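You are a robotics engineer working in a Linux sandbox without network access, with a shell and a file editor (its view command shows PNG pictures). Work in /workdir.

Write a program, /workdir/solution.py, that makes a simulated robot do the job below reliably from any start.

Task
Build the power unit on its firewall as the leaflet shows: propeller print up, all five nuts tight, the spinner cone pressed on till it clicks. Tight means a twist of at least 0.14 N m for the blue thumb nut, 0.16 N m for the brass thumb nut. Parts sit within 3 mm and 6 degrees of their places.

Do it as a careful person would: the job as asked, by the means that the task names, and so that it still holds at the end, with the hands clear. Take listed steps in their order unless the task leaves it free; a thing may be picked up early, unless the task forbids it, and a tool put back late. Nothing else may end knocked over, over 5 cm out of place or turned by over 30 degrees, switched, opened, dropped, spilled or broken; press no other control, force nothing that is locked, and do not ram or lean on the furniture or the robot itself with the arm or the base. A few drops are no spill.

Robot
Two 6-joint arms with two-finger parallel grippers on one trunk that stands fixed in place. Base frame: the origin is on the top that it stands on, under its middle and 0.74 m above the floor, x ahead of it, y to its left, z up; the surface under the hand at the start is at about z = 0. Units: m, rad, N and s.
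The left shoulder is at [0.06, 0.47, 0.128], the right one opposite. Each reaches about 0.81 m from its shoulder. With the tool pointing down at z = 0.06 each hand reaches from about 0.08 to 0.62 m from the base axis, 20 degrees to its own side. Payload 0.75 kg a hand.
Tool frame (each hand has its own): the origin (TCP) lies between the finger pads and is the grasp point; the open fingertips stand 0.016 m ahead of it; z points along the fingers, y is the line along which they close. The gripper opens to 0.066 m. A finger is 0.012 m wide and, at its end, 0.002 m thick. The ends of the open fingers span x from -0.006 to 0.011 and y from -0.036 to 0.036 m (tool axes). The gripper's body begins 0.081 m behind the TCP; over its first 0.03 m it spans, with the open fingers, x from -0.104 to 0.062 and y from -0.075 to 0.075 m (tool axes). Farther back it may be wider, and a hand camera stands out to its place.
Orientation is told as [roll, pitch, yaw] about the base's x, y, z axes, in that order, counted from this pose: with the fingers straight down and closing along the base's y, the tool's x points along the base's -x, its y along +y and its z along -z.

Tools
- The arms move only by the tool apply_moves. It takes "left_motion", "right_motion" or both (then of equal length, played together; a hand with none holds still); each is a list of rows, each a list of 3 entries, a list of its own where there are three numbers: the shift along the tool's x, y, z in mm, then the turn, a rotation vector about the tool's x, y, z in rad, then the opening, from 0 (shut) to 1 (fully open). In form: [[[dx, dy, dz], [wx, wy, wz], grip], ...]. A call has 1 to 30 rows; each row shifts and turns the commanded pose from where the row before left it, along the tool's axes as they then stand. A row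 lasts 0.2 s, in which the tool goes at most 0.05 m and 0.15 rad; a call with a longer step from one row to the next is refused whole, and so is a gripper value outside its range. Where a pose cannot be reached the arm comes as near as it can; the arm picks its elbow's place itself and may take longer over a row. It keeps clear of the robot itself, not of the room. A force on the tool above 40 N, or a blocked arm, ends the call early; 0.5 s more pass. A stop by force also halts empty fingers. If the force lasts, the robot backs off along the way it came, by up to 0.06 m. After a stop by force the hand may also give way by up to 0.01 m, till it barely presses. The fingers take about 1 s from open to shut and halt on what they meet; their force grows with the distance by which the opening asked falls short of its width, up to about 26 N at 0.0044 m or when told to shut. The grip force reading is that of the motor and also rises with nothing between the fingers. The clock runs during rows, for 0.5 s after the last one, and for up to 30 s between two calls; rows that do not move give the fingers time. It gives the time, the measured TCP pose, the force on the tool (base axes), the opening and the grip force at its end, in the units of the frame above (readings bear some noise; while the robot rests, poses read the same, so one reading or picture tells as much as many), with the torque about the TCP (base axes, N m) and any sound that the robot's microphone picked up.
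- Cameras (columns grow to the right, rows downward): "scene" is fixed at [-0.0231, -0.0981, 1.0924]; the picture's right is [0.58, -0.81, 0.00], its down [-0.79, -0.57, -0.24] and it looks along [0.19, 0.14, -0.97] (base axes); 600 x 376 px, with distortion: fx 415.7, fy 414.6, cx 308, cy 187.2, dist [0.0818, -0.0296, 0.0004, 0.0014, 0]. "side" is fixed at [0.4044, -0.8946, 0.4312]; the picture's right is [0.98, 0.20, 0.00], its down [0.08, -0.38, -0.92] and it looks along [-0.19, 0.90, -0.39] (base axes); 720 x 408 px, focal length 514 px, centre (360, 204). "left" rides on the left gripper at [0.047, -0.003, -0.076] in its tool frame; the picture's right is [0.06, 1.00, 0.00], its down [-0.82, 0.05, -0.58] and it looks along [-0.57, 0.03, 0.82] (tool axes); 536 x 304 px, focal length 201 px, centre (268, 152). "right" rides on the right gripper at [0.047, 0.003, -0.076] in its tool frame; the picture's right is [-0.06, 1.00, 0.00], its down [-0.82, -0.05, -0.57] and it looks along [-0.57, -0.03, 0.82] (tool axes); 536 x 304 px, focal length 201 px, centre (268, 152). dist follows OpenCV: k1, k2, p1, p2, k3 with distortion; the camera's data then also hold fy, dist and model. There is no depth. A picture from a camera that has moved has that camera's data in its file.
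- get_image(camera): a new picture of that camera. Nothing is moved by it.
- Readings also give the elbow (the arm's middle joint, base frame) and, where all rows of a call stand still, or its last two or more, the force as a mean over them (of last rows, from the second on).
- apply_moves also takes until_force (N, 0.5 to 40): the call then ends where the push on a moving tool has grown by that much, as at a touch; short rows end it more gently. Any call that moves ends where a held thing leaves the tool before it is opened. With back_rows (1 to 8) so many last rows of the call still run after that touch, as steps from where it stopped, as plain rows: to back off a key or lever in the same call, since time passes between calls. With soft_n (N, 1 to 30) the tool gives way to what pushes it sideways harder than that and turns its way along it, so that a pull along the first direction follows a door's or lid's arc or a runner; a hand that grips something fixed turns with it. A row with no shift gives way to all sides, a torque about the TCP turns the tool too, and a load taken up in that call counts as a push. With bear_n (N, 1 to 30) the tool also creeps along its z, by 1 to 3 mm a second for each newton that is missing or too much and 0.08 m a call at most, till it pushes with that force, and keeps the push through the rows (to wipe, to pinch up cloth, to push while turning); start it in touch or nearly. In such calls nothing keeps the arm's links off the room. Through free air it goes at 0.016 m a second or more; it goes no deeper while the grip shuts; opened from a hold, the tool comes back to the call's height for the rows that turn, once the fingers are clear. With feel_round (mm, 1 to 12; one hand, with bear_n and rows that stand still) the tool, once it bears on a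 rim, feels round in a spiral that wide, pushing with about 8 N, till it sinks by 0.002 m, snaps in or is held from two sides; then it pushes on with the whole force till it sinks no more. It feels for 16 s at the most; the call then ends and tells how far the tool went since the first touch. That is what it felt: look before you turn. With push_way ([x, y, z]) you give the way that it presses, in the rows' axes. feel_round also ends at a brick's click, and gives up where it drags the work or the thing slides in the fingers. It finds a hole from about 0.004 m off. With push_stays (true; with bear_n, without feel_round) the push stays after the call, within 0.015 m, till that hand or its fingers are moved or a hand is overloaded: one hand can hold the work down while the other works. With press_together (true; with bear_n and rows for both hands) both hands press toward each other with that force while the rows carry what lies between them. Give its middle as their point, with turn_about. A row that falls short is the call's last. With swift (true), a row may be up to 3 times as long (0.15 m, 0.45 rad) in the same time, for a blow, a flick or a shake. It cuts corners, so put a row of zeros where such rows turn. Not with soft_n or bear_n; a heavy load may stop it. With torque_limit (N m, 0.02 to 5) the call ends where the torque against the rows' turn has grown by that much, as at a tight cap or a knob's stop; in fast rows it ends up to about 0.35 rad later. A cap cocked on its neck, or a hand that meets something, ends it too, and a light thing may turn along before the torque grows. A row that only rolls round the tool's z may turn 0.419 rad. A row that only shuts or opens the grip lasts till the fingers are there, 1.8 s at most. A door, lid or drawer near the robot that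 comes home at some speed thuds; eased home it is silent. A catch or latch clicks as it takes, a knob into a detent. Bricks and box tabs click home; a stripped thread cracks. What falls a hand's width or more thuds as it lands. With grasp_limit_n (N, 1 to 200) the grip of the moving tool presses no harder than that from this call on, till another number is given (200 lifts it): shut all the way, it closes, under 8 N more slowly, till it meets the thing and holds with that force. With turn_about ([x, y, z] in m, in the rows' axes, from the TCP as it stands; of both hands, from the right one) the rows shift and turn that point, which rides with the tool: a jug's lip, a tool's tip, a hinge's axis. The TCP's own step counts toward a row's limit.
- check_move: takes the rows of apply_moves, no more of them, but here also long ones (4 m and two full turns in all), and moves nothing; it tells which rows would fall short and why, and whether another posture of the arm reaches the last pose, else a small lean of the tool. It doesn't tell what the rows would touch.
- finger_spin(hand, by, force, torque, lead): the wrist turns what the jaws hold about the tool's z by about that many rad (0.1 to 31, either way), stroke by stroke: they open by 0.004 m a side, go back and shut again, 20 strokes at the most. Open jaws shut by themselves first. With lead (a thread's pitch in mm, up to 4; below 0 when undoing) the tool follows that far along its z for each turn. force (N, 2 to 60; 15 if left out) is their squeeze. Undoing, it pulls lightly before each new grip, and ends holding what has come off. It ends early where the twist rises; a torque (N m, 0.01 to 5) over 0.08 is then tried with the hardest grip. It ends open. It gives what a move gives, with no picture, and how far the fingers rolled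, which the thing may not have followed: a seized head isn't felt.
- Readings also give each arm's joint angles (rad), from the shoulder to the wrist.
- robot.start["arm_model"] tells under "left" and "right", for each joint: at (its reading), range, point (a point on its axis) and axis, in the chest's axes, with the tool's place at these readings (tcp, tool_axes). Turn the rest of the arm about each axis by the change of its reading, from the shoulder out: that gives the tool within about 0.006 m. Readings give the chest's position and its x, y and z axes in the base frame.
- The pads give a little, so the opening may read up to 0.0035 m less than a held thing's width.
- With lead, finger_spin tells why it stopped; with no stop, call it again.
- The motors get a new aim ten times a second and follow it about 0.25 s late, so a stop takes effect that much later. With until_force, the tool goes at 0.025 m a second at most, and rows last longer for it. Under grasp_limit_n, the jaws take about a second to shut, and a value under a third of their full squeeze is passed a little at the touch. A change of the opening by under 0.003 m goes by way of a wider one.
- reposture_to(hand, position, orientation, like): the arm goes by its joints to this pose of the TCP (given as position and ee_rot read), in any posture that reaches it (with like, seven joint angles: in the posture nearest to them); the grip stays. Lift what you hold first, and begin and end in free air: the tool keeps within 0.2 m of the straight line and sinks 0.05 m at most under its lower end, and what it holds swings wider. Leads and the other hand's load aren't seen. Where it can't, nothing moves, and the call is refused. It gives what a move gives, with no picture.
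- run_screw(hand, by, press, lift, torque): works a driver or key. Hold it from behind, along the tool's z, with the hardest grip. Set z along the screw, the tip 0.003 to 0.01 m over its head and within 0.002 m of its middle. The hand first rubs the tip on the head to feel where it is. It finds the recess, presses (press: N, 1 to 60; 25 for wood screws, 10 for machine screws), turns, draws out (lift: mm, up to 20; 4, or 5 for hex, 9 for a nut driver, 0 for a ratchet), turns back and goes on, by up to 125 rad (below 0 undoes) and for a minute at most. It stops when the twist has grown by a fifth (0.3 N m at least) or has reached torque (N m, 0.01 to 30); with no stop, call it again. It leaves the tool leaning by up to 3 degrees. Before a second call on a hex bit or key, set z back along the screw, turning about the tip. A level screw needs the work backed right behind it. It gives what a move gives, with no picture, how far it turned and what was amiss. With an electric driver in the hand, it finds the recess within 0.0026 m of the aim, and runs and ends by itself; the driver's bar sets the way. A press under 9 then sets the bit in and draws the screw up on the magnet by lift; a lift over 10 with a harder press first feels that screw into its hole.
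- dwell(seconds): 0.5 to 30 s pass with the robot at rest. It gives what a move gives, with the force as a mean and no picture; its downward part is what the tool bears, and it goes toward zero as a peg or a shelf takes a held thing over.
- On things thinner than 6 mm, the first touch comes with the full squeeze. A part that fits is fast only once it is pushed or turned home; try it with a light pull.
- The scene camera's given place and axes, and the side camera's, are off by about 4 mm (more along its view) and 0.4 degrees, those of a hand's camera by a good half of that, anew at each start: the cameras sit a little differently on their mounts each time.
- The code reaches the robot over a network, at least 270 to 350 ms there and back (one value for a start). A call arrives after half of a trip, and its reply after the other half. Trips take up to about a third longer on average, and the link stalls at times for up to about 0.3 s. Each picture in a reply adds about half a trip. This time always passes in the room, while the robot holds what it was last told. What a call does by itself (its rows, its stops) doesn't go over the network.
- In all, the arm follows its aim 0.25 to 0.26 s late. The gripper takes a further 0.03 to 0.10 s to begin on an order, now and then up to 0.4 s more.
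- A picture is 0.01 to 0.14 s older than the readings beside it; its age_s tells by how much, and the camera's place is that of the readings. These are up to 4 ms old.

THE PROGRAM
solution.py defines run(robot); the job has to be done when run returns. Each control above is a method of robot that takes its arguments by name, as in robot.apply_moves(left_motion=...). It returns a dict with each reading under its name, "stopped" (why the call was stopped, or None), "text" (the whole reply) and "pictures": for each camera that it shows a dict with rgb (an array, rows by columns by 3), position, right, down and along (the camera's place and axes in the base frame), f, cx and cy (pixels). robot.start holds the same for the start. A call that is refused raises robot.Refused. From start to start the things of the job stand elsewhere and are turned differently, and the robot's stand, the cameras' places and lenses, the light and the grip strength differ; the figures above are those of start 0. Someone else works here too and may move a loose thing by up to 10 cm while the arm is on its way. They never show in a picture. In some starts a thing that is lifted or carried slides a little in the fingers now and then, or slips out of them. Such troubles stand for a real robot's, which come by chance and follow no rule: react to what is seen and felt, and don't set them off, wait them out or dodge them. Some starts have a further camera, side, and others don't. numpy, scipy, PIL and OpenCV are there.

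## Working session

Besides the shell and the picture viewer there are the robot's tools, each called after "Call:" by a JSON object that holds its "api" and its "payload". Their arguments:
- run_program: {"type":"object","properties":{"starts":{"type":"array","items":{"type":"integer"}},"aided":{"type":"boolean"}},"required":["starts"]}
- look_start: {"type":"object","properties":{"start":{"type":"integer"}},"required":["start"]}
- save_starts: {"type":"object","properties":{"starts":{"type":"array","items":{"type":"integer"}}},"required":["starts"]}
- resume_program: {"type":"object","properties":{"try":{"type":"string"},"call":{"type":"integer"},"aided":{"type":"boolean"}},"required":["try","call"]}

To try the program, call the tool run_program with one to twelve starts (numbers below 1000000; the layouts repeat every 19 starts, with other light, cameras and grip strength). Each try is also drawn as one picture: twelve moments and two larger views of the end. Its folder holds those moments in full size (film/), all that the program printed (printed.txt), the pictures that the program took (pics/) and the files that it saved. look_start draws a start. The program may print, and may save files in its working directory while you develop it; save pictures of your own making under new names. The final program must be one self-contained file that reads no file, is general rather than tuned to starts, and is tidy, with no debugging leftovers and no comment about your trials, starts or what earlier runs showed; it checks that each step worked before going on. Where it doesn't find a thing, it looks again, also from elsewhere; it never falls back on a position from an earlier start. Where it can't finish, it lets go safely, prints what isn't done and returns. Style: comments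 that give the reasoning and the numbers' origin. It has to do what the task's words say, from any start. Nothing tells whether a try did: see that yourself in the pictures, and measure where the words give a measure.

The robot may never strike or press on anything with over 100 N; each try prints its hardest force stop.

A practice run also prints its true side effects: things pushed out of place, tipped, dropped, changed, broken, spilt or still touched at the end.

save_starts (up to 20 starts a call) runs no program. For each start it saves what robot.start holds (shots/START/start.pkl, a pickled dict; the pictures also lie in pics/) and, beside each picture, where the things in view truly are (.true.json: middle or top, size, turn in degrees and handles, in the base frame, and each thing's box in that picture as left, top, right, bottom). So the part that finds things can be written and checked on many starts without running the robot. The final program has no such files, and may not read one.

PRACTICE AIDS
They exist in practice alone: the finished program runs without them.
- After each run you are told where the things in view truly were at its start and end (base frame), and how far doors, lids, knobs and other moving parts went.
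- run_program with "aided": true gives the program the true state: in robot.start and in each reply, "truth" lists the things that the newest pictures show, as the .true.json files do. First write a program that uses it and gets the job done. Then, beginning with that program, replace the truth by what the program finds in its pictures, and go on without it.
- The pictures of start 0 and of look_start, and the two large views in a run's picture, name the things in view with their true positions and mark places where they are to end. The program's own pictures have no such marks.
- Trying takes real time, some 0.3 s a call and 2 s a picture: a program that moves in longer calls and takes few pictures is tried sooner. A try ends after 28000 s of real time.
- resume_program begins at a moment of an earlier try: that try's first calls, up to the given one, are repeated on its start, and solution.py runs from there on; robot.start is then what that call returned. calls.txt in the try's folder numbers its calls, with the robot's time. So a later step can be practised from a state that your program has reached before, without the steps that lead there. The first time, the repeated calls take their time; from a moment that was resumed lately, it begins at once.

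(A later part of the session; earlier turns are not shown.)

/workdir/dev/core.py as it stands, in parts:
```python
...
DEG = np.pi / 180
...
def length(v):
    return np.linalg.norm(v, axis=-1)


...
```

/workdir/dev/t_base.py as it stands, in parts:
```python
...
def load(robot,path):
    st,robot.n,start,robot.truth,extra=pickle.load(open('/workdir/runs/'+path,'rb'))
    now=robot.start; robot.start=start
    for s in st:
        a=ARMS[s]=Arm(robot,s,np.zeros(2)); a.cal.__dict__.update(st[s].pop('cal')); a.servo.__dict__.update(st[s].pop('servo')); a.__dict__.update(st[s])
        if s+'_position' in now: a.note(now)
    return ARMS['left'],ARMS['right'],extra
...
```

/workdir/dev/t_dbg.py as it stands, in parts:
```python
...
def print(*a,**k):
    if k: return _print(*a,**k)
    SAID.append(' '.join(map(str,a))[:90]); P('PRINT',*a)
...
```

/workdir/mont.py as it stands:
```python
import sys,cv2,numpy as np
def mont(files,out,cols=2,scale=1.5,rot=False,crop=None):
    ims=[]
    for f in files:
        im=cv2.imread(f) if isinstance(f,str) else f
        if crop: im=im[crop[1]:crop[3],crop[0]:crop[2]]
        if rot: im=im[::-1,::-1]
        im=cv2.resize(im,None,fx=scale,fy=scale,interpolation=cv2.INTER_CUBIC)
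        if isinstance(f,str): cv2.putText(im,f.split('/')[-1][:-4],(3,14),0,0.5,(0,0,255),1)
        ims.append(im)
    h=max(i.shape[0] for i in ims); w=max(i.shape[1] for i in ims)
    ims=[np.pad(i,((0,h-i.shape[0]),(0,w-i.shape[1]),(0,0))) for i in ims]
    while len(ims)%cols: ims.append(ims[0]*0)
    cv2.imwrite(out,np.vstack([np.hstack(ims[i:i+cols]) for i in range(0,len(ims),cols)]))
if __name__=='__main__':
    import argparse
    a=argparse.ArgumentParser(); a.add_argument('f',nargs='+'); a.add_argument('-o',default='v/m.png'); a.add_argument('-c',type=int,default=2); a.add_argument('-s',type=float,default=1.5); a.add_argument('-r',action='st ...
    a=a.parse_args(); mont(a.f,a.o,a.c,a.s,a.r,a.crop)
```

```bash
cd /workdir && grep -h "on_pin at" runs/018_start*/out.txt | awk '$6+0>-99' | grep -E "10[0-9]\.[0-9]\]" | cut -c1-140; echo; awk '/STEP backplate/{f=1} /STEP propeller/{f=0} f' runs/018_start98/out.txt | grep -v "fit gauge" | cut -c1-200; echo; grep -h -A12 "STEP propeller" runs/018_start*/out.txt | grep plan
```

```text
777 1498 50   on_pin at [0.4, -0.1, 104.9] tilt 0.1 ERR [1.4, 0.9, -0.1] true tilt 0 
673 1307 36   on_pin at [-0.1, -0.0, 104.4] tilt 0.1 ERR [0.9, -0.0, -0.6] true tilt 0 
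624 1243 35   on_pin at [0.3, -0.0, 104.7] tilt 0.2 ERR [0.3, -0.0, -0.3] true tilt 0 
850 1643 49   on_pin at [0.1, -0.2, 104.5] tilt 0.2 ERR [1.1, -0.2, -0.5] true tilt 0 
670 1351 35   on_pin at [-0.0, -0.3, 105.3] tilt 0.1 ERR [1.0, -0.3, 0.3] true tilt 0 
650 1275 37   on_pin at [0.4, -0.1, 105.2] tilt 0.3 ERR [1.4, 0.9, 0.2] true tilt 0 
667 1292 36   on_pin at [-0.1, 0.2, 104.7] tilt 0.1 ERR [0.9, 0.2, -0.3] true tilt 0 
682 1326 38   on_pin at [-0.1, 0.1, 104.5] tilt 0.2 ERR [0.9, -0.9, -0.5] true tilt 0 
647 1227 38   on_pin at [-0.1, 0.3, 104.9] tilt 0.2 ERR [0.9, 0.3, -0.1] true tilt 0 
656 1238 34   on_pin at [0.5, 0.3, 106.6] tilt 0.1 ERR [0.5, 0.3, 1.6] true tilt 0 
711 1373 36   on_pin at [0.3, 0.1, 104.8] tilt 0.2 ERR [0.3, 0.1, -0.2] true tilt 0 

634 1195 33 STEP backplate
634 1195 33 INSPECT backplate
638 1204 33   inspected at [-110.1, -150.0, 23.9] tilt 0.0 ERR [-0.1, 0.0, -0.1] true tilt 0
638 1204 34   plan direct right cost 0.3 lean 0/0 goal [0.0, 0.0, 103.0] tilt 0 q [1.05, 0.68, 0.74, 0.01, 1.7, -0.08]
641 1212 34      fit take [0.98] merit 41 d [0.3, -0.1, -0.0] [-0.0, -0.0, -0.0]
642 1214 34      glide to z 29.9 off [0.1, 0.6, 2.0] F [2.1, 0.0, 4.4]
643 1215 34      glide to z 23.9 off [-0.1, -0.1, 1.2] F [-0.8, 1.0, 4.1]
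645 1220 34   taken opening 0.0498 pinch [2.2, 0.0, 12.7]
647 1223 34   gauged at [0.2, 1.2, 161.4] tilt 0.1 ERR [0.2, 0.2, 0.4] true tilt 0 bias [0.2, 0.3, -0.1]
649 1227 34      glide to z 143.6 off [0.5, 0.8, -2.5] F [8.6, 14.0, 3.5]
650 1228 34      glide to z 140.1 off [-0.0, -0.1, -3.0] F [9.9, 14.8, 3.0]
651 1229 34      glide to z 131.0 off [0.5, 0.9, 1.6] F [7.2, 12.7, 3.2]
652 1232 34      glide to z 108.0 off [0.3, 0.4, 0.6] F [7.3, 12.4, 2.3]
653 1234 34      bear 2  8.6 off [0.6, 1.0, -4.7] F [6.2, 11.5, 3.2]
653 1234 34   pressed True [0.6, 1.0, 0.3]
656 1238 34      fit on_pin [0.77] merit 28 d [0.5, 0.3, 1.6] [0.1, -0.0, -0.5]
656 1238 34   on_pin at [0.5, 0.3, 106.6] tilt 0.1 ERR [0.5, 0.3, 1.6] true tilt 0 

781 1507 50   plan direct right cost 0.2 lean 0/0 goal [0.0, 0.0, 107.0] tilt 0 q [0.91, 0.63, 0.83, -0.01, 1.7, -0.61]
628 1254 35   plan direct right cost 1.6 lean 12/12 goal [0.0, 0.0, 107.0] tilt 0 q [1.08, 0.71, 0.7, 0.06, 1.5, -0.45]
854 1653 50   plan direct right cost 0.2 lean 0/0 goal [0.0, 0.0, 107.0] tilt 0 q [0.92, 0.61, 0.85, 0.01, 1.67, -0.69]
675 1364 36   plan ASIDE right cost 1.4 lean 0/0 goal [-275.0, 0.0, 0.0] tilt 0 q [1.51, 0.85, 0.58, 0.02, 1.66, -0.06]
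654 1288 38   plan direct right cost 0.2 lean 0/0 goal [0.0, 0.0, 107.0] tilt 0 q [0.91, 0.61, 0.85, 0.01, 1.68, -0.66]
671 1306 37   plan direct right cost 0.2 lean 0/0 goal [0.0, 0.0, 107.0] tilt 0 q [0.91, 0.61, 0.86, 0.03, 1.66, -0.65]
686 1337 39   plan direct right cost 0.6 lean 0/0 goal [0.0, 0.0, 107.0] tilt 0 q [1.05, 0.69, 0.72, 0.0, 1.72, -0.57]
651 1240 39   plan direct right cost 0.7 lean 0/0 goal [0.0, 0.0, 107.0] tilt 0 q [1.03, 0.7, 0.7, 0.05, 1.77, -0.55]
660 1251 35   plan ASIDE right cost 0.2 lean 0/nan goal [-275.0, -175.0, 0.0] tilt 0 q [1.6, -0.17, 2.12, 0.01, 1.16, -0.05]
715 1386 36   plan direct right cost 0.5 lean 0/0 goal [0.0, 0.0, 107.0] tilt 0 q [1.03, 0.67, 0.73, 0.06, 1.72, -0.47]
```

```bash
cd /workdir && awk '/SCREW/{f=1} f' runs/018_start102/out.txt | cut -c1-250 | head -170
```

```text
284 577 26 SCREW blue nut [37.2, -37.2, 68.0]
289 590 27      glide to z 81.0 off [-1.2, -1.0, -2.3] F [8.9, 11.6, 0.4]
290 592 27      glide to z 77.0 off [-0.7, -0.3, -3.4] F [11.6, 16.3, 0.9]
291 593 27      glide to z 77.0 off [0.1, 0.8, 0.3] F [-2.3, -3.1, -3.2]
295 599 27      glide to z 77.0 off [0.6, 1.3, 5.3] F [5.0, 7.7, 2.6]
296 600 27      glide to z 77.0 off [-0.6, 0.2, -3.1] F [7.8, 10.6, 2.8]
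297 602 27      glide to z 77.0 off [0.6, 0.8, 2.5] F [-8.7, -10.6, -3.4]
298 603 27      glide to z 77.0 off [-0.1, -0.1, -2.4] F [3.4, 3.7, 0.3]
300 605 27     regrip z 68.00 off [-0.7, 0.8, 2.5] 0.0183
301 609 27      roll 5.60 True at 2.78 tw 0.008 tip [-0.6, -0.0, 4.2] F [-10.7, -15.7, -3.1] 0.0183
305 616 27      glide to z 76.3 off [0.6, 0.7, 6.4] F [-4.7, -6.1, -2.3]
306 618 27      glide to z 76.3 off [-0.1, -0.5, -1.9] F [-0.2, 1.8, -0.1]
307 619 27      glide to z 76.3 off [-0.0, -0.3, 0.5] F [-6.2, -9.0, -3.4]
309 621 27     regrip z 67.29 off [-0.6, 0.3, 2.8] 0.0183
310 625 27      roll 5.60 True at 2.79 tw -0.000 tip [-0.4, 1.1, 3.0] F [1.4, 3.4, -0.2] 0.0181
314 633 27      glide to z 75.6 off [0.6, 1.3, 6.7] F [4.8, 6.0, 2.7]
315 634 27      glide to z 75.6 off [0.3, 0.6, 1.5] F [5.6, 8.5, 2.8]
316 635 27      glide to z 75.6 off [0.3, 0.5, 1.4] F [2.1, 1.7, 0.7]
317 637 27      glide to z 75.6 off [0.4, -0.1, -1.6] F [6.6, 9.4, 2.9]
319 639 27     regrip z 66.58 off [-0.1, 1.1, 2.4] 0.0182
320 643 27      roll 5.60 True at 2.79 tw 0.026 tip [-0.3, 1.3, 2.2] F [-8.5, -10.5, -4.1] 0.0182
322 646 27      glide to z 74.9 off [-0.1, 0.3, 2.5] F [3.6, 4.4, 1.4]
323 647 27      glide to z 74.9 off [0.0, -0.0, 0.4] F [6.0, 9.5, 3.3]
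326 653 27      glide to z 74.9 off [0.8, 0.5, 3.5] F [-3.2, -4.1, -1.7]
327 654 27      glide to z 74.9 off [-0.5, 0.2, 0.0] F [7.1, 9.5, 2.0]
329 656 27     regrip z 65.87 off [-2.3, -0.2, -1.4] 0.0182
330 661 27      roll 5.59 True at 2.79 tw 0.016 tip [-1.8, -2.6, -0.8] F [5.4, 7.9, 8.7] 0.0182
334 668 27      glide to z 74.2 off [-0.3, -0.9, -0.6] F [2.9, 4.1, 2.0]
336 671 27     regrip z 65.15 off [-1.4, -0.6, -0.6] 0.0181
337 675 27      roll 5.60 True at 2.80 tw 0.051 tip [-1.6, -0.6, -1.1] F [3.9, 6.1, 2.5] 0.0183
339 677 27      glide to z 73.4 off [1.1, 1.0, -1.2] F [4.8, 7.7, 3.8]
340 678 27      glide to z 73.4 off [-0.1, -0.6, -1.4] F [-2.4, -2.6, -2.0]
343 684 27      glide to z 73.4 off [-0.1, 0.3, 2.8] F [1.4, 1.7, 1.5]
344 686 27      glide to z 73.4 off [0.0, 0.6, 1.1] F [5.6, 7.5, 1.9]
346 688 27     regrip z 64.44 off [0.0, 0.1, 1.9] 0.0181
347 692 27      roll 5.59 True at 2.79 tw -0.000 tip [-1.4, 0.7, 1.7] F [-1.2, -3.5, 0.2] 0.0183
349 695 27      glide to z 72.7 off [-1.2, 0.3, -0.4] F [7.9, 11.5, 3.0]
352 701 27      glide to z 72.7 off [-0.4, 0.3, 1.5] F [6.1, 8.7, 3.0]
353 702 27      glide to z 72.7 off [-0.4, 0.1, 1.3] F [0.9, 2.2, 0.9]
354 704 27      glide to z 72.7 off [-0.3, 0.1, 1.3] F [1.7, 2.4, 1.8]
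355 705 27      glide to z 72.7 off [0.7, -0.4, -0.9] F [5.5, 8.9, 2.7]
357 707 27     regrip z 63.73 off [-0.3, 0.3, -1.8] 0.0183
358 710 27      roll 3.44 True at 0.62 tw 0.050 tip [-2.7, -1.0, -1.7] F [0.9, 3.5, 1.6] 0.0182
359 715 27      roll 1.00 True at 1.62 tw 0.078 tip [-2.4, 0.1, -1.2] F [-3.8, -1.8, 0.1] 0.0185
360 717 27      roll 1.00 True at 2.63 tw -0.006 tip [-1.5, 0.6, -1.3] F [-5.7, -6.1, -1.5] 0.0185
362 720 27      glide to z 72.0 off [-0.1, 0.5, 1.8] F [3.5, 5.2, 1.3]
365 726 27      glide to z 72.0 off [0.5, 0.6, -1.1] F [5.7, 7.5, 1.5]
367 728 27     regrip z 63.04 off [-0.0, 0.2, -4.5] 0.0181
368 733 27      roll 1.00 True at -1.81 tw 0.089 tip [-0.3, -0.8, -3.7] F [5.4, 7.3, 0.9] 0.0185
369 736 27      roll 1.00 True at -0.80 tw 0.051 tip [-1.0, -1.5, -4.2] F [-9.3, -12.7, -1.7] 0.0186
370 739 27      roll 1.00 True at 0.19 tw 0.029 tip [-1.6, -1.1, -3.7] F [5.0, 7.0, 7.3] 0.0182
371 743 27      roll 1.00 True at 1.19 tw 0.115 tip [-1.5, -0.5, -3.9] F [-6.6, -9.1, -1.7] 0.0186
373 746 27      glide to z 72.0 off [-0.6, 0.2, -1.2] F [-4.8, -5.8, -4.1]
376 750 27      glide to z 72.0 off [-0.5, -1.3, -0.9] F [-8.7, -12.1, -1.0]
377 751 27      glide to z 72.0 off [0.0, -0.6, -0.5] F [-7.4, -10.6, -0.9]
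379 753 27     regrip z 63.00 off [-1.2, 0.5, -0.5] 0.0183
380 754 27      roll 0.06 True at -0.24 tw 0.046 tip [-1.2, 0.5, -0.4] F [-8.3, -12.7, -4.9] 0.0183
381 756 27      roll 0.06 True at -0.18 tw -0.008 tip [-1.1, 0.4, -0.3] F [-9.1, -12.6, -5.5] 0.0182
382 757 27      roll 0.06 True at -0.12 tw 0.019 tip [-1.1, 0.4, -0.3] F [-3.1, -3.2, -0.7] 0.0183
383 758 27      roll 0.06 True at -0.06 tw 0.008 tip [-1.0, 0.5, -0.3] F [1.9, 2.6, 0.2] 0.0183
384 759 27      roll 0.06 True at 0.00 tw 0.071 tip [-0.9, 0.5, -0.3] F [2.4, 3.6, 1.1] 0.0183
385 761 27      roll 0.06 True at 0.06 tw 0.036 tip [-0.9, 0.5, -0.3] F [-2.6, -3.9, 0.5] 0.0182
386 762 27      roll 0.06 True at 0.12 tw 0.025 tip [-1.0, 0.2, -0.1] F [10.5, 13.2, 7.2] 0.0182
387 764 27      roll 0.06 True at 0.18 tw 0.094 tip [-1.0, 0.1, -0.1] F [4.0, 6.1, 3.0] 0.0182
388 765 27      roll 0.06 True at 0.24 tw 0.036 tip [-0.9, 0.1, -0.1] F [1.2, -0.6, 0.2] 0.0182
389 766 27      roll 0.06 True at 0.30 tw 0.092 tip [-0.9, 0.0, -0.0] F [-1.2, -2.6, -0.1] 0.0182
390 768 27      roll 0.06 True at 0.36 tw 0.065 tip [-0.4, 0.2, -0.1] F [-7.4, -10.4, -2.6] 0.0182
391 769 27      roll 0.06 True at 0.42 tw 0.031 tip [-0.3, 0.2, -0.1] F [3.3, 6.7, 2.1] 0.0182
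391 769 27   tighten False
393 771 27      glide to z 72.0 off [-0.0, -0.7, 0.4] F [1.7, 4.6, -1.5]
396 776 27      glide to z 72.0 off [-0.6, 1.2, 0.6] F [8.1, 10.1, 2.6]
397 777 27      glide to z 72.0 off [-0.9, 0.6, 0.3] F [3.0, 5.3, -1.0]
398 779 27      glide to z 72.0 off [-0.6, 0.9, 0.5] F [6.7, 10.2, 2.8]
399 780 27      glide to z 72.0 off [-0.3, 0.2, 0.5] F [7.1, 11.0, 2.7]
401 782 27     regrip z 63.00 off [-0.6, -0.0, 0.5] 0.0181
402 786 27    >>  stopped in row 8 (right hand): the torque grew by the amount asked
402 786 27      roll 1.00 False at -2.15 tw -0.106 tip [-0.3, -0.7, 0.6] F [-9.3, -14.2, -0.9] 0.0181
405 791 27      roll 1.87 True at -0.31 tw -0.026 tip [1.1, 0.2, 0.0] F [7.9, 10.7, 1.3] 0.0251
406 792 27      glide to z 72.0 off [0.7, -0.1, -0.4] F [-7.6, -11.0, -2.1]
408 795 27 PRINT the fingers don't hold the blue nut; trying again
418 815 28   stand [-0.0, 0.2, 0.1] ([-1.0, -1.0], -1.0)
418 815 28 SCREW blue nut [37.2, -37.2, 63.0]
422 824 28      glide to z 76.0 off [0.4, 1.1, 0.1] F [12.2, -14.8, 1.3]
423 825 28      glide to z 72.0 off [0.5, 0.4, 0.3] F [10.4, -13.0, 1.4]
426 830 28    >>  stopped in row 6 (left hand): the torque grew by the amount asked
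426 830 28 PRINT the fingers have caught beside a blue nut; trying again
428 832 28   stand [-0.7, -0.8, -0.7] ([-1.0, -1.0], -1.0)
428 832 28 SCREW blue nut [37.2, -37.2, 63.0]
432 841 29      glide to z 76.0 off [0.7, -1.1, 4.2] F [9.9, -14.0, 1.6]
433 843 29      glide to z 72.0 off [-0.7, -0.0, 1.0] F [11.4, -15.1, 2.4]
436 847 29    >>  stopped in row 6 (left hand): the torque grew by the amount asked
436 847 29 PRINT the fingers have caught beside a blue nut; trying again
445 871 30    look right True [-0.9 -1.1  0.2] [-0.    0.03 -0.05]
445 871 30   stand [-0.7, -0.8, -0.7] ([-1.0, -1.0], -1.0)
445 871 30 SCREW blue nut [37.2, -37.2, 63.0]
450 885 30      glide to z 76.0 off [-0.1, -0.3, -2.4] F [11.7, -15.1, 1.3]
451 886 30      glide to z 72.0 off [-0.7, 0.0, -2.0] F [9.4, -11.2, 0.2]
452 887 30      glide to z 72.0 off [-0.4, 0.1, -1.4] F [-1.8, 3.4, -4.4]
455 891 30    >>  stopped in row 6 (left hand): the torque grew by the amount asked
455 891 30 PRINT the fingers have caught beside a blue nut; trying again
457 893 30   stand [-0.7, -0.8, -0.7] ([-1.0, -1.0], -1.0)
457 893 30 SCREW blue nut [37.2, -37.2, 63.0]
461 903 30      glide to z 76.0 off [0.2, 1.2, -0.3] F [12.5, -14.6, 2.3]
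462 904 30      glide to z 72.0 off [0.5, 0.7, -0.4] F [10.7, -13.7, 1.7]
465 908 30    >>  stopped in row 6 (left hand): the torque grew by the amount asked
465 908 30 PRINT the fingers have caught beside a blue nut; trying again
473 925 31   stand [-0.8, -0.7, -0.7] ([-1.0, -1.0], -1.0)
473 925 31 SCREW blue nut [37.2, -37.2, 63.0]
477 935 32      glide to z 76.0 off [0.6, -0.6, 2.4] F [11.4, -14.0, 2.3]
478 936 32      glide to z 72.0 off [-0.2, -0.2, 0.7] F [10.9, -15.3, 1.4]
481 941 32    >>  stopped in row 6 (left hand): the torque grew by the amount asked
481 941 32 PRINT the fingers have caught beside a blue nut; trying again
481 941 32 PRINT Stopped: a blue nut could not be tightened.
483 948 32 PRINT Not done: blue nut, backplate, propeller, washer, brass nut, cone.
483 948 32 END
```

```bash
cd /workdir && cat dev/f2.py; timeout 60 python3 dev/f2.py 018_start102 398 412 | cut -c1-330; timeout 60 python3 dev/f2.py 018_start102 419 438 | cut -c1-330
```

```text
from lv import *
st,L=pickle.load(open('runs/%s/log.pkl'%sys.argv[1],'rb')); a,b=int(sys.argv[2]),int(sys.argv[3])
C=[l for l in L if l[0] not in('view','fit')]; p0=None
for n in range(a,b+1):
    name,k,o=C[n-1]
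    if name!='apply_moves': print(n,name); continue
    side='left' if 'left_motion' in k else 'right'; rows=k[side+'_motion']; M=read_pose(o,side); ch=Chain(st,side)
    q=ch.solve(M,np.array(o[side+'_joint angles'])[Chain.MOVING]); p=M[:3,3]
    if p0 is None: p0=p; q0=q; print(q)
    d=sum(np.array(r[0]) for r in rows); w=sum(np.array(r[1]) for r in rows); _,pts,ax=ch.links(q)
    F=np.array(o[side+'_force']); T=np.array(o[side+'_torque'])
    lead=-np.r_[(ax[:3]*np.cross(pts[4]-pts[:3],F)).sum(1),ax[3:]@T]/Servo.SPRING
    print(n,len(rows),'d',(M[:3,:3]@d).round(1),'w',w.round(3),'g%.2f'%rows[-1][2],'p',((p-p0)/MM).round(1),'dq',((q-q0)[:5]*1e3).round(0),'lead',(lead*1e3).round(0),'op %.4f gf %.1f'%(o[side+'_opening'],o[side+'_grasp_force']),'STOP' if o['stopped'] else '')
[ 0.96  0.84  0.73 -0.06  1.42 -2.8 ]
398 2 d [ 0.7  0.7 -4.2] w [0. 0. 0.] g0.38 p [0. 0. 0.] dq [0. 0. 0. 0. 0.] lead [-1. -4.  5. -0. -4. -3.] op 0.0252 gf 0.1 
399 2 d [-0.1 -0.3  1. ] w [0. 0. 0.] g0.38 p [ 0.3 -0.7  0. ] dq [-1. -3.  5.  0. -2.] lead [-2. -6.  5.  0. -4. -1.] op 0.0252 gf 0.0 
400 1 d [-0.4  1.1  1.3] w [0. 0. 0.] g0.38 p [ 0.3 -0.8 -0.1] dq [-1. -3.  6.  0. -3.] lead [ 0. -9.  1.  0.  0.  0.] op 0.0252 gf 0.1 
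401 1 d [0. 0. 0.] w [0. 0. 0.] g0.00 p [ 0.  -0.9  0. ] dq [-1. -3.  6.  0. -2.] lead [ 0.  7. -1. -0.  5.  0.] op 0.0181 gf 32.9 
402 10 d [0. 0. 0.] w [0. 0. 1.] g0.00 p [ 0.3 -1.5  0.1] dq [-1. -3.  6. -4.  0.] lead [ 2. 25. -2.  1.  5. -7.] op 0.0181 gf 33.2 STOP
403 1 d [0. 0. 0.] w [0. 0. 0.] g0.38 p [ 0.8 -1.2  0.1] dq [-0. -3.  5. -6. -1.] lead [ 1. -1.  3. -0. -4. -2.] op 0.0251 gf 0.1 
404 1 d [0.9 0.9 5.3] w [ 0.01  0.01 -0.01] g0.38 p [1.  0.  2.4] dq [-0. -1. -6. -4.  3.] lead [ 1.  2. -4.  1.  3.  1.] op 0.0251 gf 0.1 
405 5 d [0. 0. 0.] w [0.   0.   1.87] g0.38 p [ 1.7 -0.7 -0.5] dq [-2.  2. -2. -3.  1.] lead [  1. -16.   2.   0.  -4.  -2.] op 0.0251 gf 0.0 
406 2 d [ 0.6  3.9 -8.8] w [0. 0. 0.] g0.38 p [ 1.8  1.3 -0.6] dq [  0.  -2.   6.  -4. -15.] lead [ 0. 10. -4. -1. -4.  2.] op 0.0251 gf 0.1 
407 1 d [-0.3 -0.4  9.4] w [ 0.   -0.01 -0.  ] g0.38 p [2.7 2.4 5.5] dq [ -0.  -1. -14.  -3.  -2.] lead [-0.  2. -5.  1.  2.  2.] op 0.0251 gf 0.1 
408 1 d [0. 0. 0.] w [0. 0. 0.] g0.00 p [1.1 3.8 6.6] dq [  4.  -0. -19.  -5.   1.] lead [-1.  1. -0. -1. -1.  0.] op 0.0000 gf 25.0 
409 1 d [0. 0. 0.] w [0. 0. 0.] g0.30 p [1.4 3.9 9.5] dq [  4.  -2. -26.  -6.   7.] lead [-2.  4. -6.  0.  3. -2.] op 0.0200 gf 0.0 
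410 5 d [-0.5  2.1 24.1] w [-0.    0.01 -0.  ] g0.30 p [ 1.8  4.2 38.5] dq [   4.   29. -181.   -5.  136.] lead [ 1. 14. -3.  0.  4. -1.] op 0.0200 gf 0.0 
411 get_image
412 9 d [-67.1 -17.3  51. ] w [-0.07  0.09  0.26] g1.00 p [-66.4 -23.7  61.3] dq [  60. -189.  132.   44.  171.] lead [  0. -36.   0.   0.   2.   1.] op 0.0659 gf 0.1 
[ 0.92  0.88  0.55 -0.03  1.61 -0.15]
419 17 d [ 35.9 -87.9 -21.2] w [-0.07 -0.1  -1.05] g0.48 p [0. 0. 0.] dq [0. 0. 0. 0. 0.] lead [ 3. 13. -2.  0. -4.  3.] op 0.0321 gf 0.0 
420 5 d [-1.3  1.9 -0.9] w [-0.01 -0.03  0.  ] g0.48 p [ -0.5  -0.7 -21.9] dq [   1.  -24.  118.    2. -100.] lead [ -1. -25.   3.  -0.  -4.   3.] op 0.0321 gf 0.1 
421 get_image
422 4 d [-1.5 -1.  -9.6] w [0. 0. 0.] g0.48 p [ -2.7  -1.  -30.9] dq [   4.  -35.  170.    1. -143.] lead [  3. -27.   2.  -1.  -3.  -1.] op 0.0321 gf 0.1 
423 3 d [-0.3 -0.2 -6.9] w [0. 0. 0.] g0.48 p [ -2.6  -1.7 -34.8] dq [   5.  -35.  183.    1. -159.] lead [  2. -21.   3.  -1.  -5.  -1.] op 0.0321 gf 0.0 
424 1 d [0. 0. 0.] w [0. 0. 0.] g0.38 p [ -2.7  -1.7 -34.6] dq [   5.  -35.  183.    1. -159.] lead [  1. -24.  -1.   1.   1.   2.] op 0.0251 gf 0.1 
425 1 d [ 0.7  0.9 -7.4] w [ 0.    0.02 -0.  ] g0.38 p [ -2.8  -2.  -31.5] dq [   5.  -37.  176.    1. -152.] lead [-2.  5. -4.  1.  3.  0.] op 0.0251 gf 0.1 
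426 8 d [0. 0. 0.] w [ 0.    0.   -2.94] g0.38 p [  1.   -0.6 -32.1] dq [  -3.  -37.  179.    5. -161.] lead [-16.   1.   3.   3. -16. -25.] op 0.0234 gf 0.0 STOP
427 6 d [ 0.  -1.  28.5] w [-0.01  0.   -0.01] g0.38 p [7.2 4.4 2.4] dq [-11. -21.  33.  -9. -30.] lead [ 2.  9. -4. -1.  4. -1.] op 0.0251 gf 0.1 
428 get_image
429 17 d [-9.   1.7 -1.8] w [0.01 0.01 1.47] g0.48 p [0.8 0.6 0.6] dq [ -1. -17.  32.  -1. -24.] lead [-2. 18.  6.  0. -3. -1.] op 0.0321 gf 0.0 
430 5 d [-2.5 -1.4  0.6] w [-0.   -0.04  0.02] g0.48 p [ -1.   -0.8 -19.4] dq [   2.  -35.  132.    1. -111.] lead [ -0. -29.   2.   0.  -4.  -0.] op 0.0321 gf 0.0 
431 get_image
432 4 d [ -1.5  -0.9 -10.9] w [0. 0. 0.] g0.48 p [ -2.4  -3.2 -26.8] dq [   6.  -39.  165.    0. -147.] lead [ -1. -22.   3.  -0.  -4.   1.] op 0.0321 gf 0.0 
433 4 d [ 0.5  1.  -5. ] w [0. 0. 0.] g0.48 p [ -3.8  -2.1 -34. ] dq [   7.  -41.  192.    1. -164.] lead [  0. -18.   5.  -1.  -4.   2.] op 0.0321 gf 0.0 
434 1 d [0. 0. 0.] w [0. 0. 0.] g0.38 p [ -3.8  -1.1 -34.5] dq [   7.  -44.  199.   -1. -167.] lead [  0. -20.  -7.   0.   4.  -1.] op 0.0251 gf 0.0 
435 1 d [-1.1  0.9 -9.3] w [0.   0.02 0.  ] g0.38 p [ -3.8  -1.3 -32.6] dq [   7.  -45.  196.   -1. -164.] lead [ 1. -8.  3. -1. -3.  0.] op 0.0251 gf 0.0 
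436 8 d [0. 0. 0.] w [ 0.    0.   -2.96] g0.38 p [  7.8   6.3 -32.5] dq [ -14.  -47.  200.  -10. -173.] lead [  5. -12.  -2.  -0.  -3.  -8.] op 0.0256 gf 2.0 STOP
437 6 d [ 0.3 -0.6 29. ] w [-0.01  0.   -0.  ] g0.38 p [4.9 4.  0.8] dq [ -7. -35.  65. -10. -50.] lead [-0.  8. -3. -0.  4. -2.] op 0.0251 gf 0.1 
438 get_image
```

View /workdir/runs/018_start102/film.png

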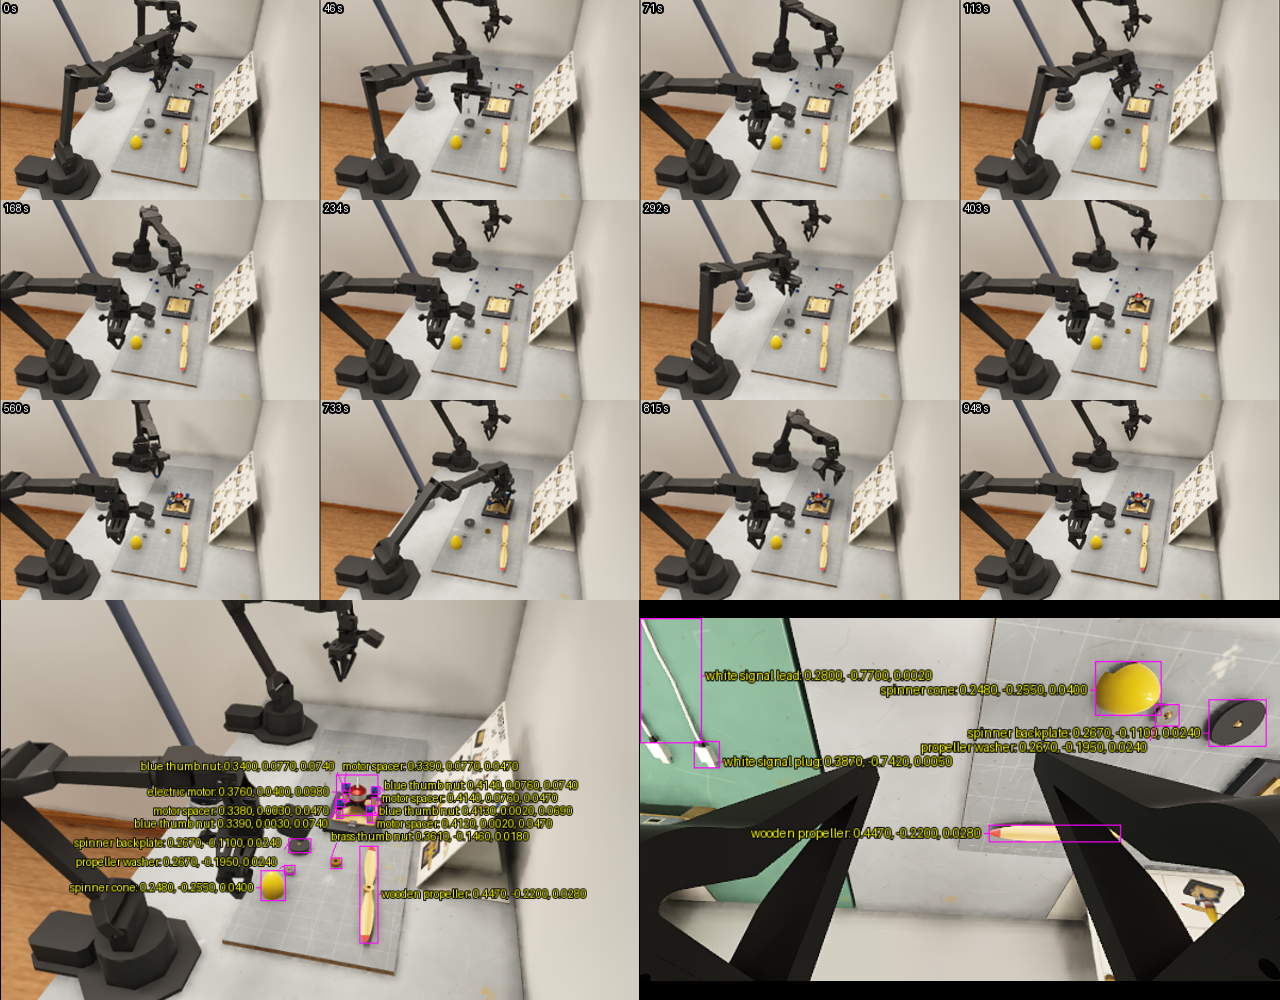

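```bash
cd /workdir && cat dev/lv.py && cat > dev/k1.py <<'E'
from lv import *
import re,glob
for d in sorted(glob.glob('runs/%s_start*'%sys.argv[1])):
    st,L=pickle.load(open(d+'/log.pkl','rb'))
    V={l[2]['n']:l for l in L if l[0]=='view'}
    eps=[]; 
    for l in open(d+'/out.txt'):
        w=l.split()
        if 'SCREW' in l: eps.append(dict(n=int(w[0]),what=l.split('SCREW')[1].strip(),off=[],tw=[],turn=0,first=None,tip=[],res=''))
        elif 'STEP' in l and eps: eps[-1]['closed']=1
        if not eps or eps[-1].get('closed'): continue
        e=eps[-1]
        if 'regrip' in l: e['off'].append(eval(re.search(r'off (\[.*?\])',l).group(1))); e['at']=None
        m=re.search(r'roll (\S+) (True|False) at (\S+) tw (\S+) tip (\[.*?\])',l)
        if m:
            a=float(m.group(1))
            if a==0.06: e['tw'].append(float(m.group(4)))
            e['tip'].append(eval(m.group(5)))
        if 'tighten' in l: e['res']+='T' if 'True' in l else 'f'
        if 'PRINT' in l and 'built' not in l: e['res']+='!'
    print(d)
    for e in eps:
        v=next(V[n] for n in sorted(V) if n>e['n']); T=v[2]['tool']
        o=np.array(e['off']+[[0,0,0]]); t=np.array(e['tip']+[[0,0,0]])
        print('  ',e['what'],v[1],'lean',(T[:2,2]/DEG).round(1),'regrips',len(o)-1,'xy %.1f z %.1f..%.1f'%(length(o[:,:2]).max(),o[:,2].min(),o[:,2].max()),'tip xy %.1f z %.1f..%.1f'%(length(t[:,:2]).max(),t[:,2].min(),t[:,2].max()),e['res'],'tw',np.round(e['tw'][-7:],2).tolist())
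E
timeout 200 python3 dev/k1.py 018
```

```text
import sys; sys.path.insert(0,'/workdir/dev'); sys.path.insert(0,'/workdir')
from core import *
from mont import mont
import pickle
np.set_printoptions(precision=2,suppress=True,linewidth=220)
def views(run):
    st,LOG=pickle.load(open('/workdir/runs/'+run+'/log.pkl','rb'))
    out=[]
    for n,k,o in LOG:
        if n=='view':
            if 'png' in o['pic']: o['pic']['rgb']=cv2.imdecode(o['pic']['png'],1)
            v=View(o['pic'],o['C']); v.hide_fingers(o['tool'],o['opening']); v.truth=o.get('truth'); v.ok=o.get('ok'); v.__dict__.update(tag=o.get('tag',''),side=k,tool=o['tool'],opening=o['opening'],n=o.get('n'),other=o.get('other')); out.append(v)
    return st,out
def bgr(v): return np.ascontiguousarray(v.rgb[...,::-1].astype(np.uint8))
def crop(v,p,half,size=240,gain=1):
    uv=v.project(np.array(p,float)); s=size/(2*half*v.f/max(((np.array(p)-v.C[:3,3])@v.C[:3,2]),0.02))
    A=np.array([[s,0,size/2-s*uv[0]],[0,s,size/2-s*uv[1]]])
    im=cv2.warpAffine(np.clip(bgr(v)*float(gain),0,255).astype(np.uint8),A,(size,size),flags=cv2.INTER_CUBIC)
    return im,A
def truths(st,name):
    s=[t for t in st['truth'] if 'stand' in t['name']][0]
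    return [(np.array(t['centre'])-np.r_[s['centre'][:2],0],t) for t in st['truth'] if name in t['name']]
def ortho(v,T,a,b,c,ra,rb,s,step,gain=1.2,flip=False):
    A,B=np.meshgrid(np.arange(ra[0],ra[1],1/s),np.arange(rb[0],rb[1],1/s))
    if flip: B=B[::-1]
    P=np.zeros(A.shape+(3,)); P[...,a]=A*MM; P[...,b]=B*MM; P[...,3-a-b]=c*MM
    uv=v.project(apply(T,P)).astype(np.float32)
    im=np.clip(cv2.remap(v.rgb,uv,None,cv2.INTER_CUBIC)[...,::-1]*gain,0,255).astype(np.uint8).copy(); o=im.copy()
    for x in range(int(np.ceil(ra[0]/step))*step,ra[1],step):
        cv2.line(o,(int((x-ra[0])*s),0),(int((x-ra[0])*s),2000),(255,0,255) if x==0 else (0,200,0),1)
        for i in (im,o): cv2.putText(i,str(x),(int((x-ra[0])*s)+2,12),0,0.4,(255,0,0))
    for x in range(int(np.ceil(rb[0]/step))*step,rb[1],step):
        y=int((x-rb[0])*s); y=im.shape[0]-1-y if flip else y
        cv2.line(o,(0,y),(2000,y),(255,0,255) if x==0 else (0,200,0),1)
        for i in (im,o): cv2.putText(i,str(x),(2,y-2),0,0.4,(255,0,0))
    return cv2.addWeighted(im,0.6,o,0.4,0)
def side(v,p,*a,**k):
    return ortho(v,pose(p,turn((bearing(p-v.C[:3,3])-np.pi/2)*EZ)),0,2,0,*a,flip=True,**k)

import glob
def runs(p): return sorted(r.split('/')[-1] for r in glob.glob('/workdir/runs/'+p+'*'))
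def seen(st,v,name):
    s=[t for t in st['truth'] if 'stand' in t['name']][0]
    return [(np.array(t['centre'])-np.r_[s['centre'][:2],0],t) for t in v.truth if name in t['name']]
def cell_for(st):
    class R: start=st
    c=Cell(R); s=[t for t in st['truth'] if 'stand' in t['name']][0]['centre']
    for a in c.arms: a.cal.x[6:8]=-np.array(s[:2])
    c.fixed=fixed_solids(c.arms)
    for a in c.arms: a.keep_out=own_solids(c.arms)
    return c
ALL=lambda: runs('013')+runs('014')
NAME={SPACER:'spacer',MOTOR:'electric',BLUE_NUT:'blue',BACKPLATE:'backplate',PROPELLER:'wooden',WASHER:'washer',BRASS_NUT:'brass',CONE:'cone'}
KN={v:k for k,v in NAME.items()}
def overlay(v,kind,P,half=None,size=200,text=''):
    im,A=crop(v,apply(P,kind.middle[:3,3]),half or max(kind.radius,kind.height/2)*1.6,size)
    for piece,pts,uv,n in outline(kind,P,v):
        for p in (uv@A[:,:2].T+A[:,2]): cv2.circle(im,(int(p[0]*16),int(p[1]*16)),12,(0,255,0) if piece.face==0 else (255,0,255),-1,cv2.LINE_AA,4)
    cv2.putText(im,text,(2,12),0,0.4,(0,0,255)); return im
def closeups(st,V,kind):
    for i,v in enumerate(V[:-1]):
        if NAME[kind] in v.tag and v.tag.endswith('0') and V[i+1].tag.endswith('1'):
            c=seen(st,V[i+1],NAME[kind])
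            if c: yield [v,V[i+1]],min(c,key=lambda c:length(v.project(c[0])-[268,90])+length(V[i+1].project(c[0])-[268,90]))
runs/018_start100
   blue nut [-37.2, -37.2, 68.0] right lean [0.  0.1] regrips 8 xy 1.1 z -0.6..1.4 tip xy 1.7 z -0.5..1.5 T tw [0.21, 0.19, 0.21, 0.23, 0.24, 0.18, 0.15]
   blue nut [37.2, -37.2, 68.0] right lean [-0.2  0.1] regrips 8 xy 1.2 z 0.0..1.4 tip xy 1.4 z -0.2..1.7 T tw [0.21, 0.18, 0.22, 0.19, 0.14, 0.17, 0.25]
   blue nut [-37.2, 37.2, 68.0] right lean [0.2 0. ] regrips 8 xy 1.5 z -1.3..0.7 tip xy 2.2 z -1.4..0.6 T tw [0.22, 0.17, 0.17, 0.18, 0.13, 0.23, 0.26]
   blue nut [37.2, 37.2, 68.0] right lean [-0.4 -0.6] regrips 10 xy 1.8 z -2.3..5.4 tip xy 2.5 z -4.1..7.2 fT tw [0.2, 0.19, 0.21, 0.22, 0.21, 0.17, 0.17]
   brass nut [0.0, 0.0, 129.0] right lean [0. 0.] regrips 8 xy 0.9 z -0.2..1.8 tip xy 0.9 z -1.0..2.0 T tw [0.23, 0.18, 0.19, 0.3, 0.32]
runs/018_start102
   blue nut [37.2, -37.2, 68.0] right lean [4.7 4.4] regrips 10 xy 2.3 z -4.5..2.8 tip xy 3.2 z -4.2..4.2 f! tw [0.04, 0.02, 0.09, 0.04, 0.09, 0.06, 0.03]
   blue nut [37.2, -37.2, 63.0] left lean [ 3.3 -6. ] regrips 0 xy 0.0 z 0.0..0.0 tip xy 0.0 z 0.0..0.0 ! tw []
   blue nut [37.2, -37.2, 63.0] left lean [ 3.6 -6.2] regrips 0 xy 0.0 z 0.0..0.0 tip xy 0.0 z 0.0..0.0 ! tw []
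   blue nut [37.2, -37.2, 63.0] left lean [ 3.3 -5.7] regrips 0 xy 0.0 z 0.0..0.0 tip xy 0.0 z 0.0..0.0 ! tw []
   blue nut [37.2, -37.2, 63.0] left lean [ 3.5 -6.2] regrips 0 xy 0.0 z 0.0..0.0 tip xy 0.0 z 0.0..0.0 ! tw []
   blue nut [37.2, -37.2, 63.0] left lean [ 3.6 -6. ] regrips 0 xy 0.0 z 0.0..0.0 tip xy 0.0 z 0.0..0.0 !f!! tw []
runs/018_start103
   blue nut [-37.2, -37.2, 68.0] right lean [0.1 0.1] regrips 9 xy 0.9 z -0.4..1.4 tip xy 1.5 z -0.8..2.2 T tw [0.2, 0.19, 0.23, 0.16, 0.13, 0.11, 0.11]
   blue nut [37.2, -37.2, 68.0] right lean [-0.1  0.1] regrips 8 xy 1.1 z -0.8..1.3 tip xy 1.9 z -0.8..1.4 T tw [0.18, 0.2, 0.2, 0.26, 0.18, 0.15, 0.11]
   blue nut [37.2, 37.2, 68.0] left lean [-0.3  0. ] regrips 8 xy 1.1 z -0.7..1.1 tip xy 1.7 z -1.1..1.0 T tw [0.14, 0.25, 0.26]
   blue nut [-37.2, 37.2, 68.0] left lean [0.1 0.1] regrips 8 xy 1.1 z -0.4..2.0 tip xy 1.7 z -1.1..1.9 T tw [0.13, 0.1, 0.09, 0.11, 0.13, 0.15, 0.17]
   brass nut [0.0, 0.0, 129.0] right lean [0.1 0.7] regrips 9 xy 1.0 z -0.8..2.8 tip xy 1.0 z -1.4..2.4 T tw [0.22, 0.28, 0.28]
runs/018_start106
   blue nut [37.2, -37.2, 68.0] left lean [ 0.2 -0.3] regrips 8 xy 1.4 z -0.9..3.0 tip xy 1.2 z -1.5..2.4 T tw [0.1, 0.14, 0.16, 0.24, 0.24]
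   blue nut [-37.2, -37.2, 68.0] right lean [ 0.  -0.5] regrips 8 xy 1.3 z -0.5..1.9 tip xy 1.3 z -0.7..1.3 T tw [0.2, 0.2, 0.24, 0.27]
   blue nut [37.2, 37.2, 68.0] left lean [ 0.2 -0.3] regrips 8 xy 1.1 z 0.0..1.3 tip xy 1.8 z -0.5..0.9 T tw [0.19, 0.18, 0.19, 0.12, 0.23, 0.21, 0.3]
   blue nut [-37.2, 37.2, 68.0] left lean [0.2 0.2] regrips 8 xy 1.2 z 0.0..1.4 tip xy 1.3 z -0.3..1.1 T tw [0.21, 0.15, 0.26, 0.22, 0.24, 0.23, 0.15]
   brass nut [0.0, 0.0, 129.0] left lean [0.  0.1] regrips 9 xy 0.9 z -0.8..2.9 tip xy 1.1 z -1.9..3.2 T tw [0.19, 0.09, 0.19, 0.26, 0.28]
runs/018_start107
   blue nut [-37.2, -37.2, 68.0] right lean [-0.  -0.2] regrips 10 xy 1.6 z -0.1..1.3 tip xy 1.2 z -0.1..1.5 T tw [0.13, 0.17, 0.19, 0.15, 0.13, 0.11, 0.12]
   blue nut [37.2, -37.2, 68.0] right lean [-0.1  0.1] regrips 10 xy 1.1 z -0.9..1.2 tip xy 1.3 z -1.7..1.3 T tw [0.06, 0.09, 0.11, 0.17, 0.16, 0.14, 0.14]
   blue nut [-37.2, 37.2, 68.0] right lean [0.4 0. ] regrips 9 xy 1.0 z 0.0..1.6 tip xy 1.0 z -0.2..1.2 T tw [0.2, 0.12, 0.05, 0.12, 0.08, 0.2, 0.15]
   blue nut [37.2, 37.2, 68.0] right lean [0. 0.] regrips 10 xy 1.0 z -0.9..3.4 tip xy 1.3 z -1.4..3.4 T tw [0.13, 0.14, 0.19, 0.16, 0.14, 0.16, 0.12]
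   brass nut [0.0, 0.0, 129.0] right lean [-0.   0.2] regrips 8 xy 1.6 z -0.2..1.4 tip xy 1.5 z -0.7..0.9 T tw [0.14, 0.22, 0.17, 0.22, 0.18, 0.17, 0.15]
runs/018_start108
   blue nut [37.2, -37.2, 68.0] left lean [ 0.2 -0.1] regrips 8 xy 1.3 z 0.0..2.7 tip xy 1.0 z -0.5..2.2 T tw [0.26, 0.26]
   blue nut [-37.2, -37.2, 68.0] left lean [ 0.3 -0. ] regrips 8 xy 1.0 z 0.0..1.6 tip xy 1.6 z -0.3..1.2 T tw [0.17, 0.25, 0.28]
   blue nut [37.2, 37.2, 68.0] left lean [-0.  -0.2] regrips 8 xy 1.2 z -0.5..1.2 tip xy 1.2 z -0.6..1.1 T tw [0.21, 0.24, 0.22, 0.24, 0.18, 0.27, 0.32]
   blue nut [-37.2, 37.2, 68.0] left lean [0.1 0.1] regrips 8 xy 0.6 z -0.5..1.3 tip xy 0.6 z -0.5..0.8 T tw [0.19, 0.15, 0.19, 0.15, 0.22, 0.28]
   brass nut [0.0, 0.0, 129.0] left lean [-0.2  0.7] regrips 8 xy 1.1 z -0.1..1.1 tip xy 1.4 z -0.6..1.1 T tw [0.26, 0.2, 0.16, 0.17, 0.28, 0.33]
runs/018_start112
   blue nut [-37.2, -37.2, 68.0] right lean [0.2 0.5] regrips 8 xy 1.7 z -1.0..1.3 tip xy 1.5 z -1.3..1.3 T tw [0.18, 0.1, 0.19, 0.15, 0.18, 0.23, 0.27]
   blue nut [37.2, -37.2, 68.0] right lean [-0.1 -0. ] regrips 8 xy 0.9 z -1.9..2.4 tip xy 1.7 z -1.9..2.1 T tw [0.24, 0.29]
   blue nut [-37.2, 37.2, 68.0] right lean [ 0.  -0.1] regrips 9 xy 0.8 z -0.5..1.0 tip xy 1.6 z -0.9..1.4 T tw [0.22, 0.21, 0.22, 0.28]
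   blue nut [37.2, 37.2, 68.0] right lean [-0.3 -0. ] regrips 8 xy 0.9 z -0.8..2.4 tip xy 1.2 z -1.2..2.4 T tw [0.13, 0.17, 0.19, 0.21, 0.22, 0.27]
   brass nut [0.0, 0.0, 129.0] right lean [0.1 0.2] regrips 8 xy 1.3 z -1.2..0.9 tip xy 1.1 z -1.6..0.6 T tw [0.17, 0.24, 0.28]
runs/018_start113
   blue nut [-37.2, -37.2, 68.0] right lean [0.3 0.2] regrips 8 xy 1.0 z -0.6..1.0 tip xy 1.2 z -0.8..1.0 T tw [0.19, 0.22, 0.19, 0.12, 0.16, 0.25, 0.26]
   blue nut [37.2, -37.2, 68.0] right lean [-0.2  0. ] regrips 8 xy 0.7 z -0.4..1.3 tip xy 1.7 z -0.7..1.7 T tw [0.15, 0.21, 0.21, 0.26, 0.21, 0.2, 0.1]
   blue nut [-37.2, 37.2, 68.0] right lean [0.1 0.1] regrips 8 xy 1.1 z -1.2..0.7 tip xy 2.6 z -1.5..1.1 T tw [0.16, 0.24, 0.22, 0.2, 0.18, 0.17, 0.16]
   blue nut [37.2, 37.2, 68.0] right lean [-0.4 -0.1] regrips 8 xy 1.2 z 0.0..4.8 tip xy 1.4 z -0.5..3.1 T tw [0.24, 0.19, 0.2, 0.12, 0.14, 0.24, 0.22]
   brass nut [0.0, 0.0, 129.0] right lean [0.1 0.4] regrips 8 xy 0.7 z -0.9..1.0 tip xy 1.3 z -1.2..1.1 T tw [0.11, 0.12, 0.19, 0.26, 0.27]
runs/018_start95
   blue nut [-37.2, -37.2, 68.0] right lean [0.3 0. ] regrips 8 xy 0.8 z -0.4..1.3 tip xy 0.8 z -0.8..1.4 T tw [0.2, 0.22, 0.29]
   blue nut [37.2, -37.2, 68.0] right lean [0.1 0. ] regrips 8 xy 1.4 z -1.9..2.3 tip xy 1.5 z -2.0..3.0 T tw [0.19, 0.2, 0.21, 0.24, 0.18, 0.2, 0.17]
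   blue nut [37.2, 37.2, 68.0] left lean [0. 0.] regrips 9 xy 1.4 z -1.2..2.0 tip xy 2.4 z -1.6..2.4 T tw [0.21, 0.2, 0.24, 0.24, 0.14, 0.12, 0.1]
   blue nut [-37.2, 37.2, 68.0] left lean [0.1 0.3] regrips 8 xy 1.5 z -0.7..1.1 tip xy 1.8 z -1.1..1.9 T tw [0.2, 0.13, 0.13, 0.16, 0.2, 0.24, 0.26]
   brass nut [0.0, 0.0, 129.0] right lean [0.2 0.2] regrips 8 xy 1.4 z -0.9..0.8 tip xy 0.8 z -1.5..0.0 T tw [0.18, 0.21, 0.2, 0.26, 0.26, 0.3]
runs/018_start97
   blue nut [-37.2, -37.2, 68.0] right lean [-0.3 -0.1] regrips 8 xy 1.4 z 0.0..1.4 tip xy 2.0 z -0.5..1.2 T tw [0.14, 0.21, 0.25, 0.24]
   blue nut [37.2, -37.2, 68.0] right lean [-0.3  0.1] regrips 8 xy 1.2 z -1.4..1.3 tip xy 2.0 z -1.7..1.0 T tw [0.2, 0.19, 0.21, 0.19, 0.19, 0.18, 0.23]
   blue nut [37.2, 37.2, 68.0] left lean [-0.2  0.4] regrips 8 xy 1.4 z -0.5..1.2 tip xy 1.9 z -0.6..1.3 T tw [0.17, 0.15, 0.18, 0.2, 0.24, 0.25]
   blue nut [-37.2, 37.2, 68.0] left lean [ 0.2 -0.1] regrips 8 xy 1.1 z -0.2..1.6 tip xy 0.9 z -0.4..1.0 T tw [0.15, 0.21, 0.25, 0.21, 0.25, 0.2, 0.12]
   brass nut [0.0, 0.0, 129.0] right lean [-0.1  0. ] regrips 9 xy 1.8 z -1.1..4.2 tip xy 2.3 z -1.9..5.0 T tw [0.09, -0.03, 0.17, 0.21, 0.08, 0.23, 0.3]
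runs/018_start98
   blue nut [-37.2, -37.2, 68.0] right lean [ 0.1 -0.2] regrips 8 xy 1.3 z 0.0..1.7 tip xy 1.9 z -0.5..2.3 T tw [0.18, 0.13, 0.21, 0.25, 0.26]
   blue nut [37.2, -37.2, 68.0] right lean [0.  0.3] regrips 8 xy 1.0 z -1.0..0.9 tip xy 0.8 z -1.0..0.5 T tw [0.22, 0.19, 0.25, 0.24]
   blue nut [37.2, 37.2, 68.0] left lean [-0.2  0.2] regrips 8 xy 1.6 z -0.2..1.7 tip xy 1.6 z -1.2..1.4 T tw [0.18, 0.24, 0.24, 0.23, 0.21, 0.26, 0.28]
   blue nut [-37.2, 37.2, 68.0] left lean [0.3 0.1] regrips 8 xy 1.0 z 0.0..2.2 tip xy 0.8 z 0.0..1.7 T tw [0.2, 0.21, 0.25, 0.2, 0.2, 0.21, 0.29]
runs/018_start99
   blue nut [-37.2, -37.2, 68.0] right lean [ 0.1 -0.1] regrips 9 xy 1.4 z -0.7..1.6 tip xy 1.3 z -0.8..1.2 T tw [0.15, 0.16, 0.21, 0.19, 0.13, 0.23, 0.28]
   blue nut [37.2, -37.2, 68.0] right lean [-0.1  0.2] regrips 8 xy 0.9 z -0.5..1.7 tip xy 0.9 z -1.2..1.8 T tw [0.2, 0.22, 0.22, 0.18, 0.23, 0.15, 0.11]
   blue nut [37.2, 37.2, 68.0] left lean [0. 0.] regrips 9 xy 1.5 z -0.3..2.8 tip xy 2.2 z -0.9..1.8 T tw [0.18, 0.18, 0.2, 0.19, 0.2, 0.25, 0.23]
   blue nut [-37.2, 37.2, 68.0] left lean [0.2 0.1] regrips 8 xy 1.2 z -0.9..1.4 tip xy 1.1 z -1.3..1.2 T tw [0.2, 0.22, 0.18, 0.11, 0.2, 0.22, 0.23]
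   brass nut [0.0, 0.0, 129.0] right lean [0.4 0.6] regrips 8 xy 1.1 z -1.2..1.2 tip xy 1.8 z -2.0..1.1 T tw [0.27, 0.25, 0.22, 0.2, 0.23, 0.28, 0.31]
```

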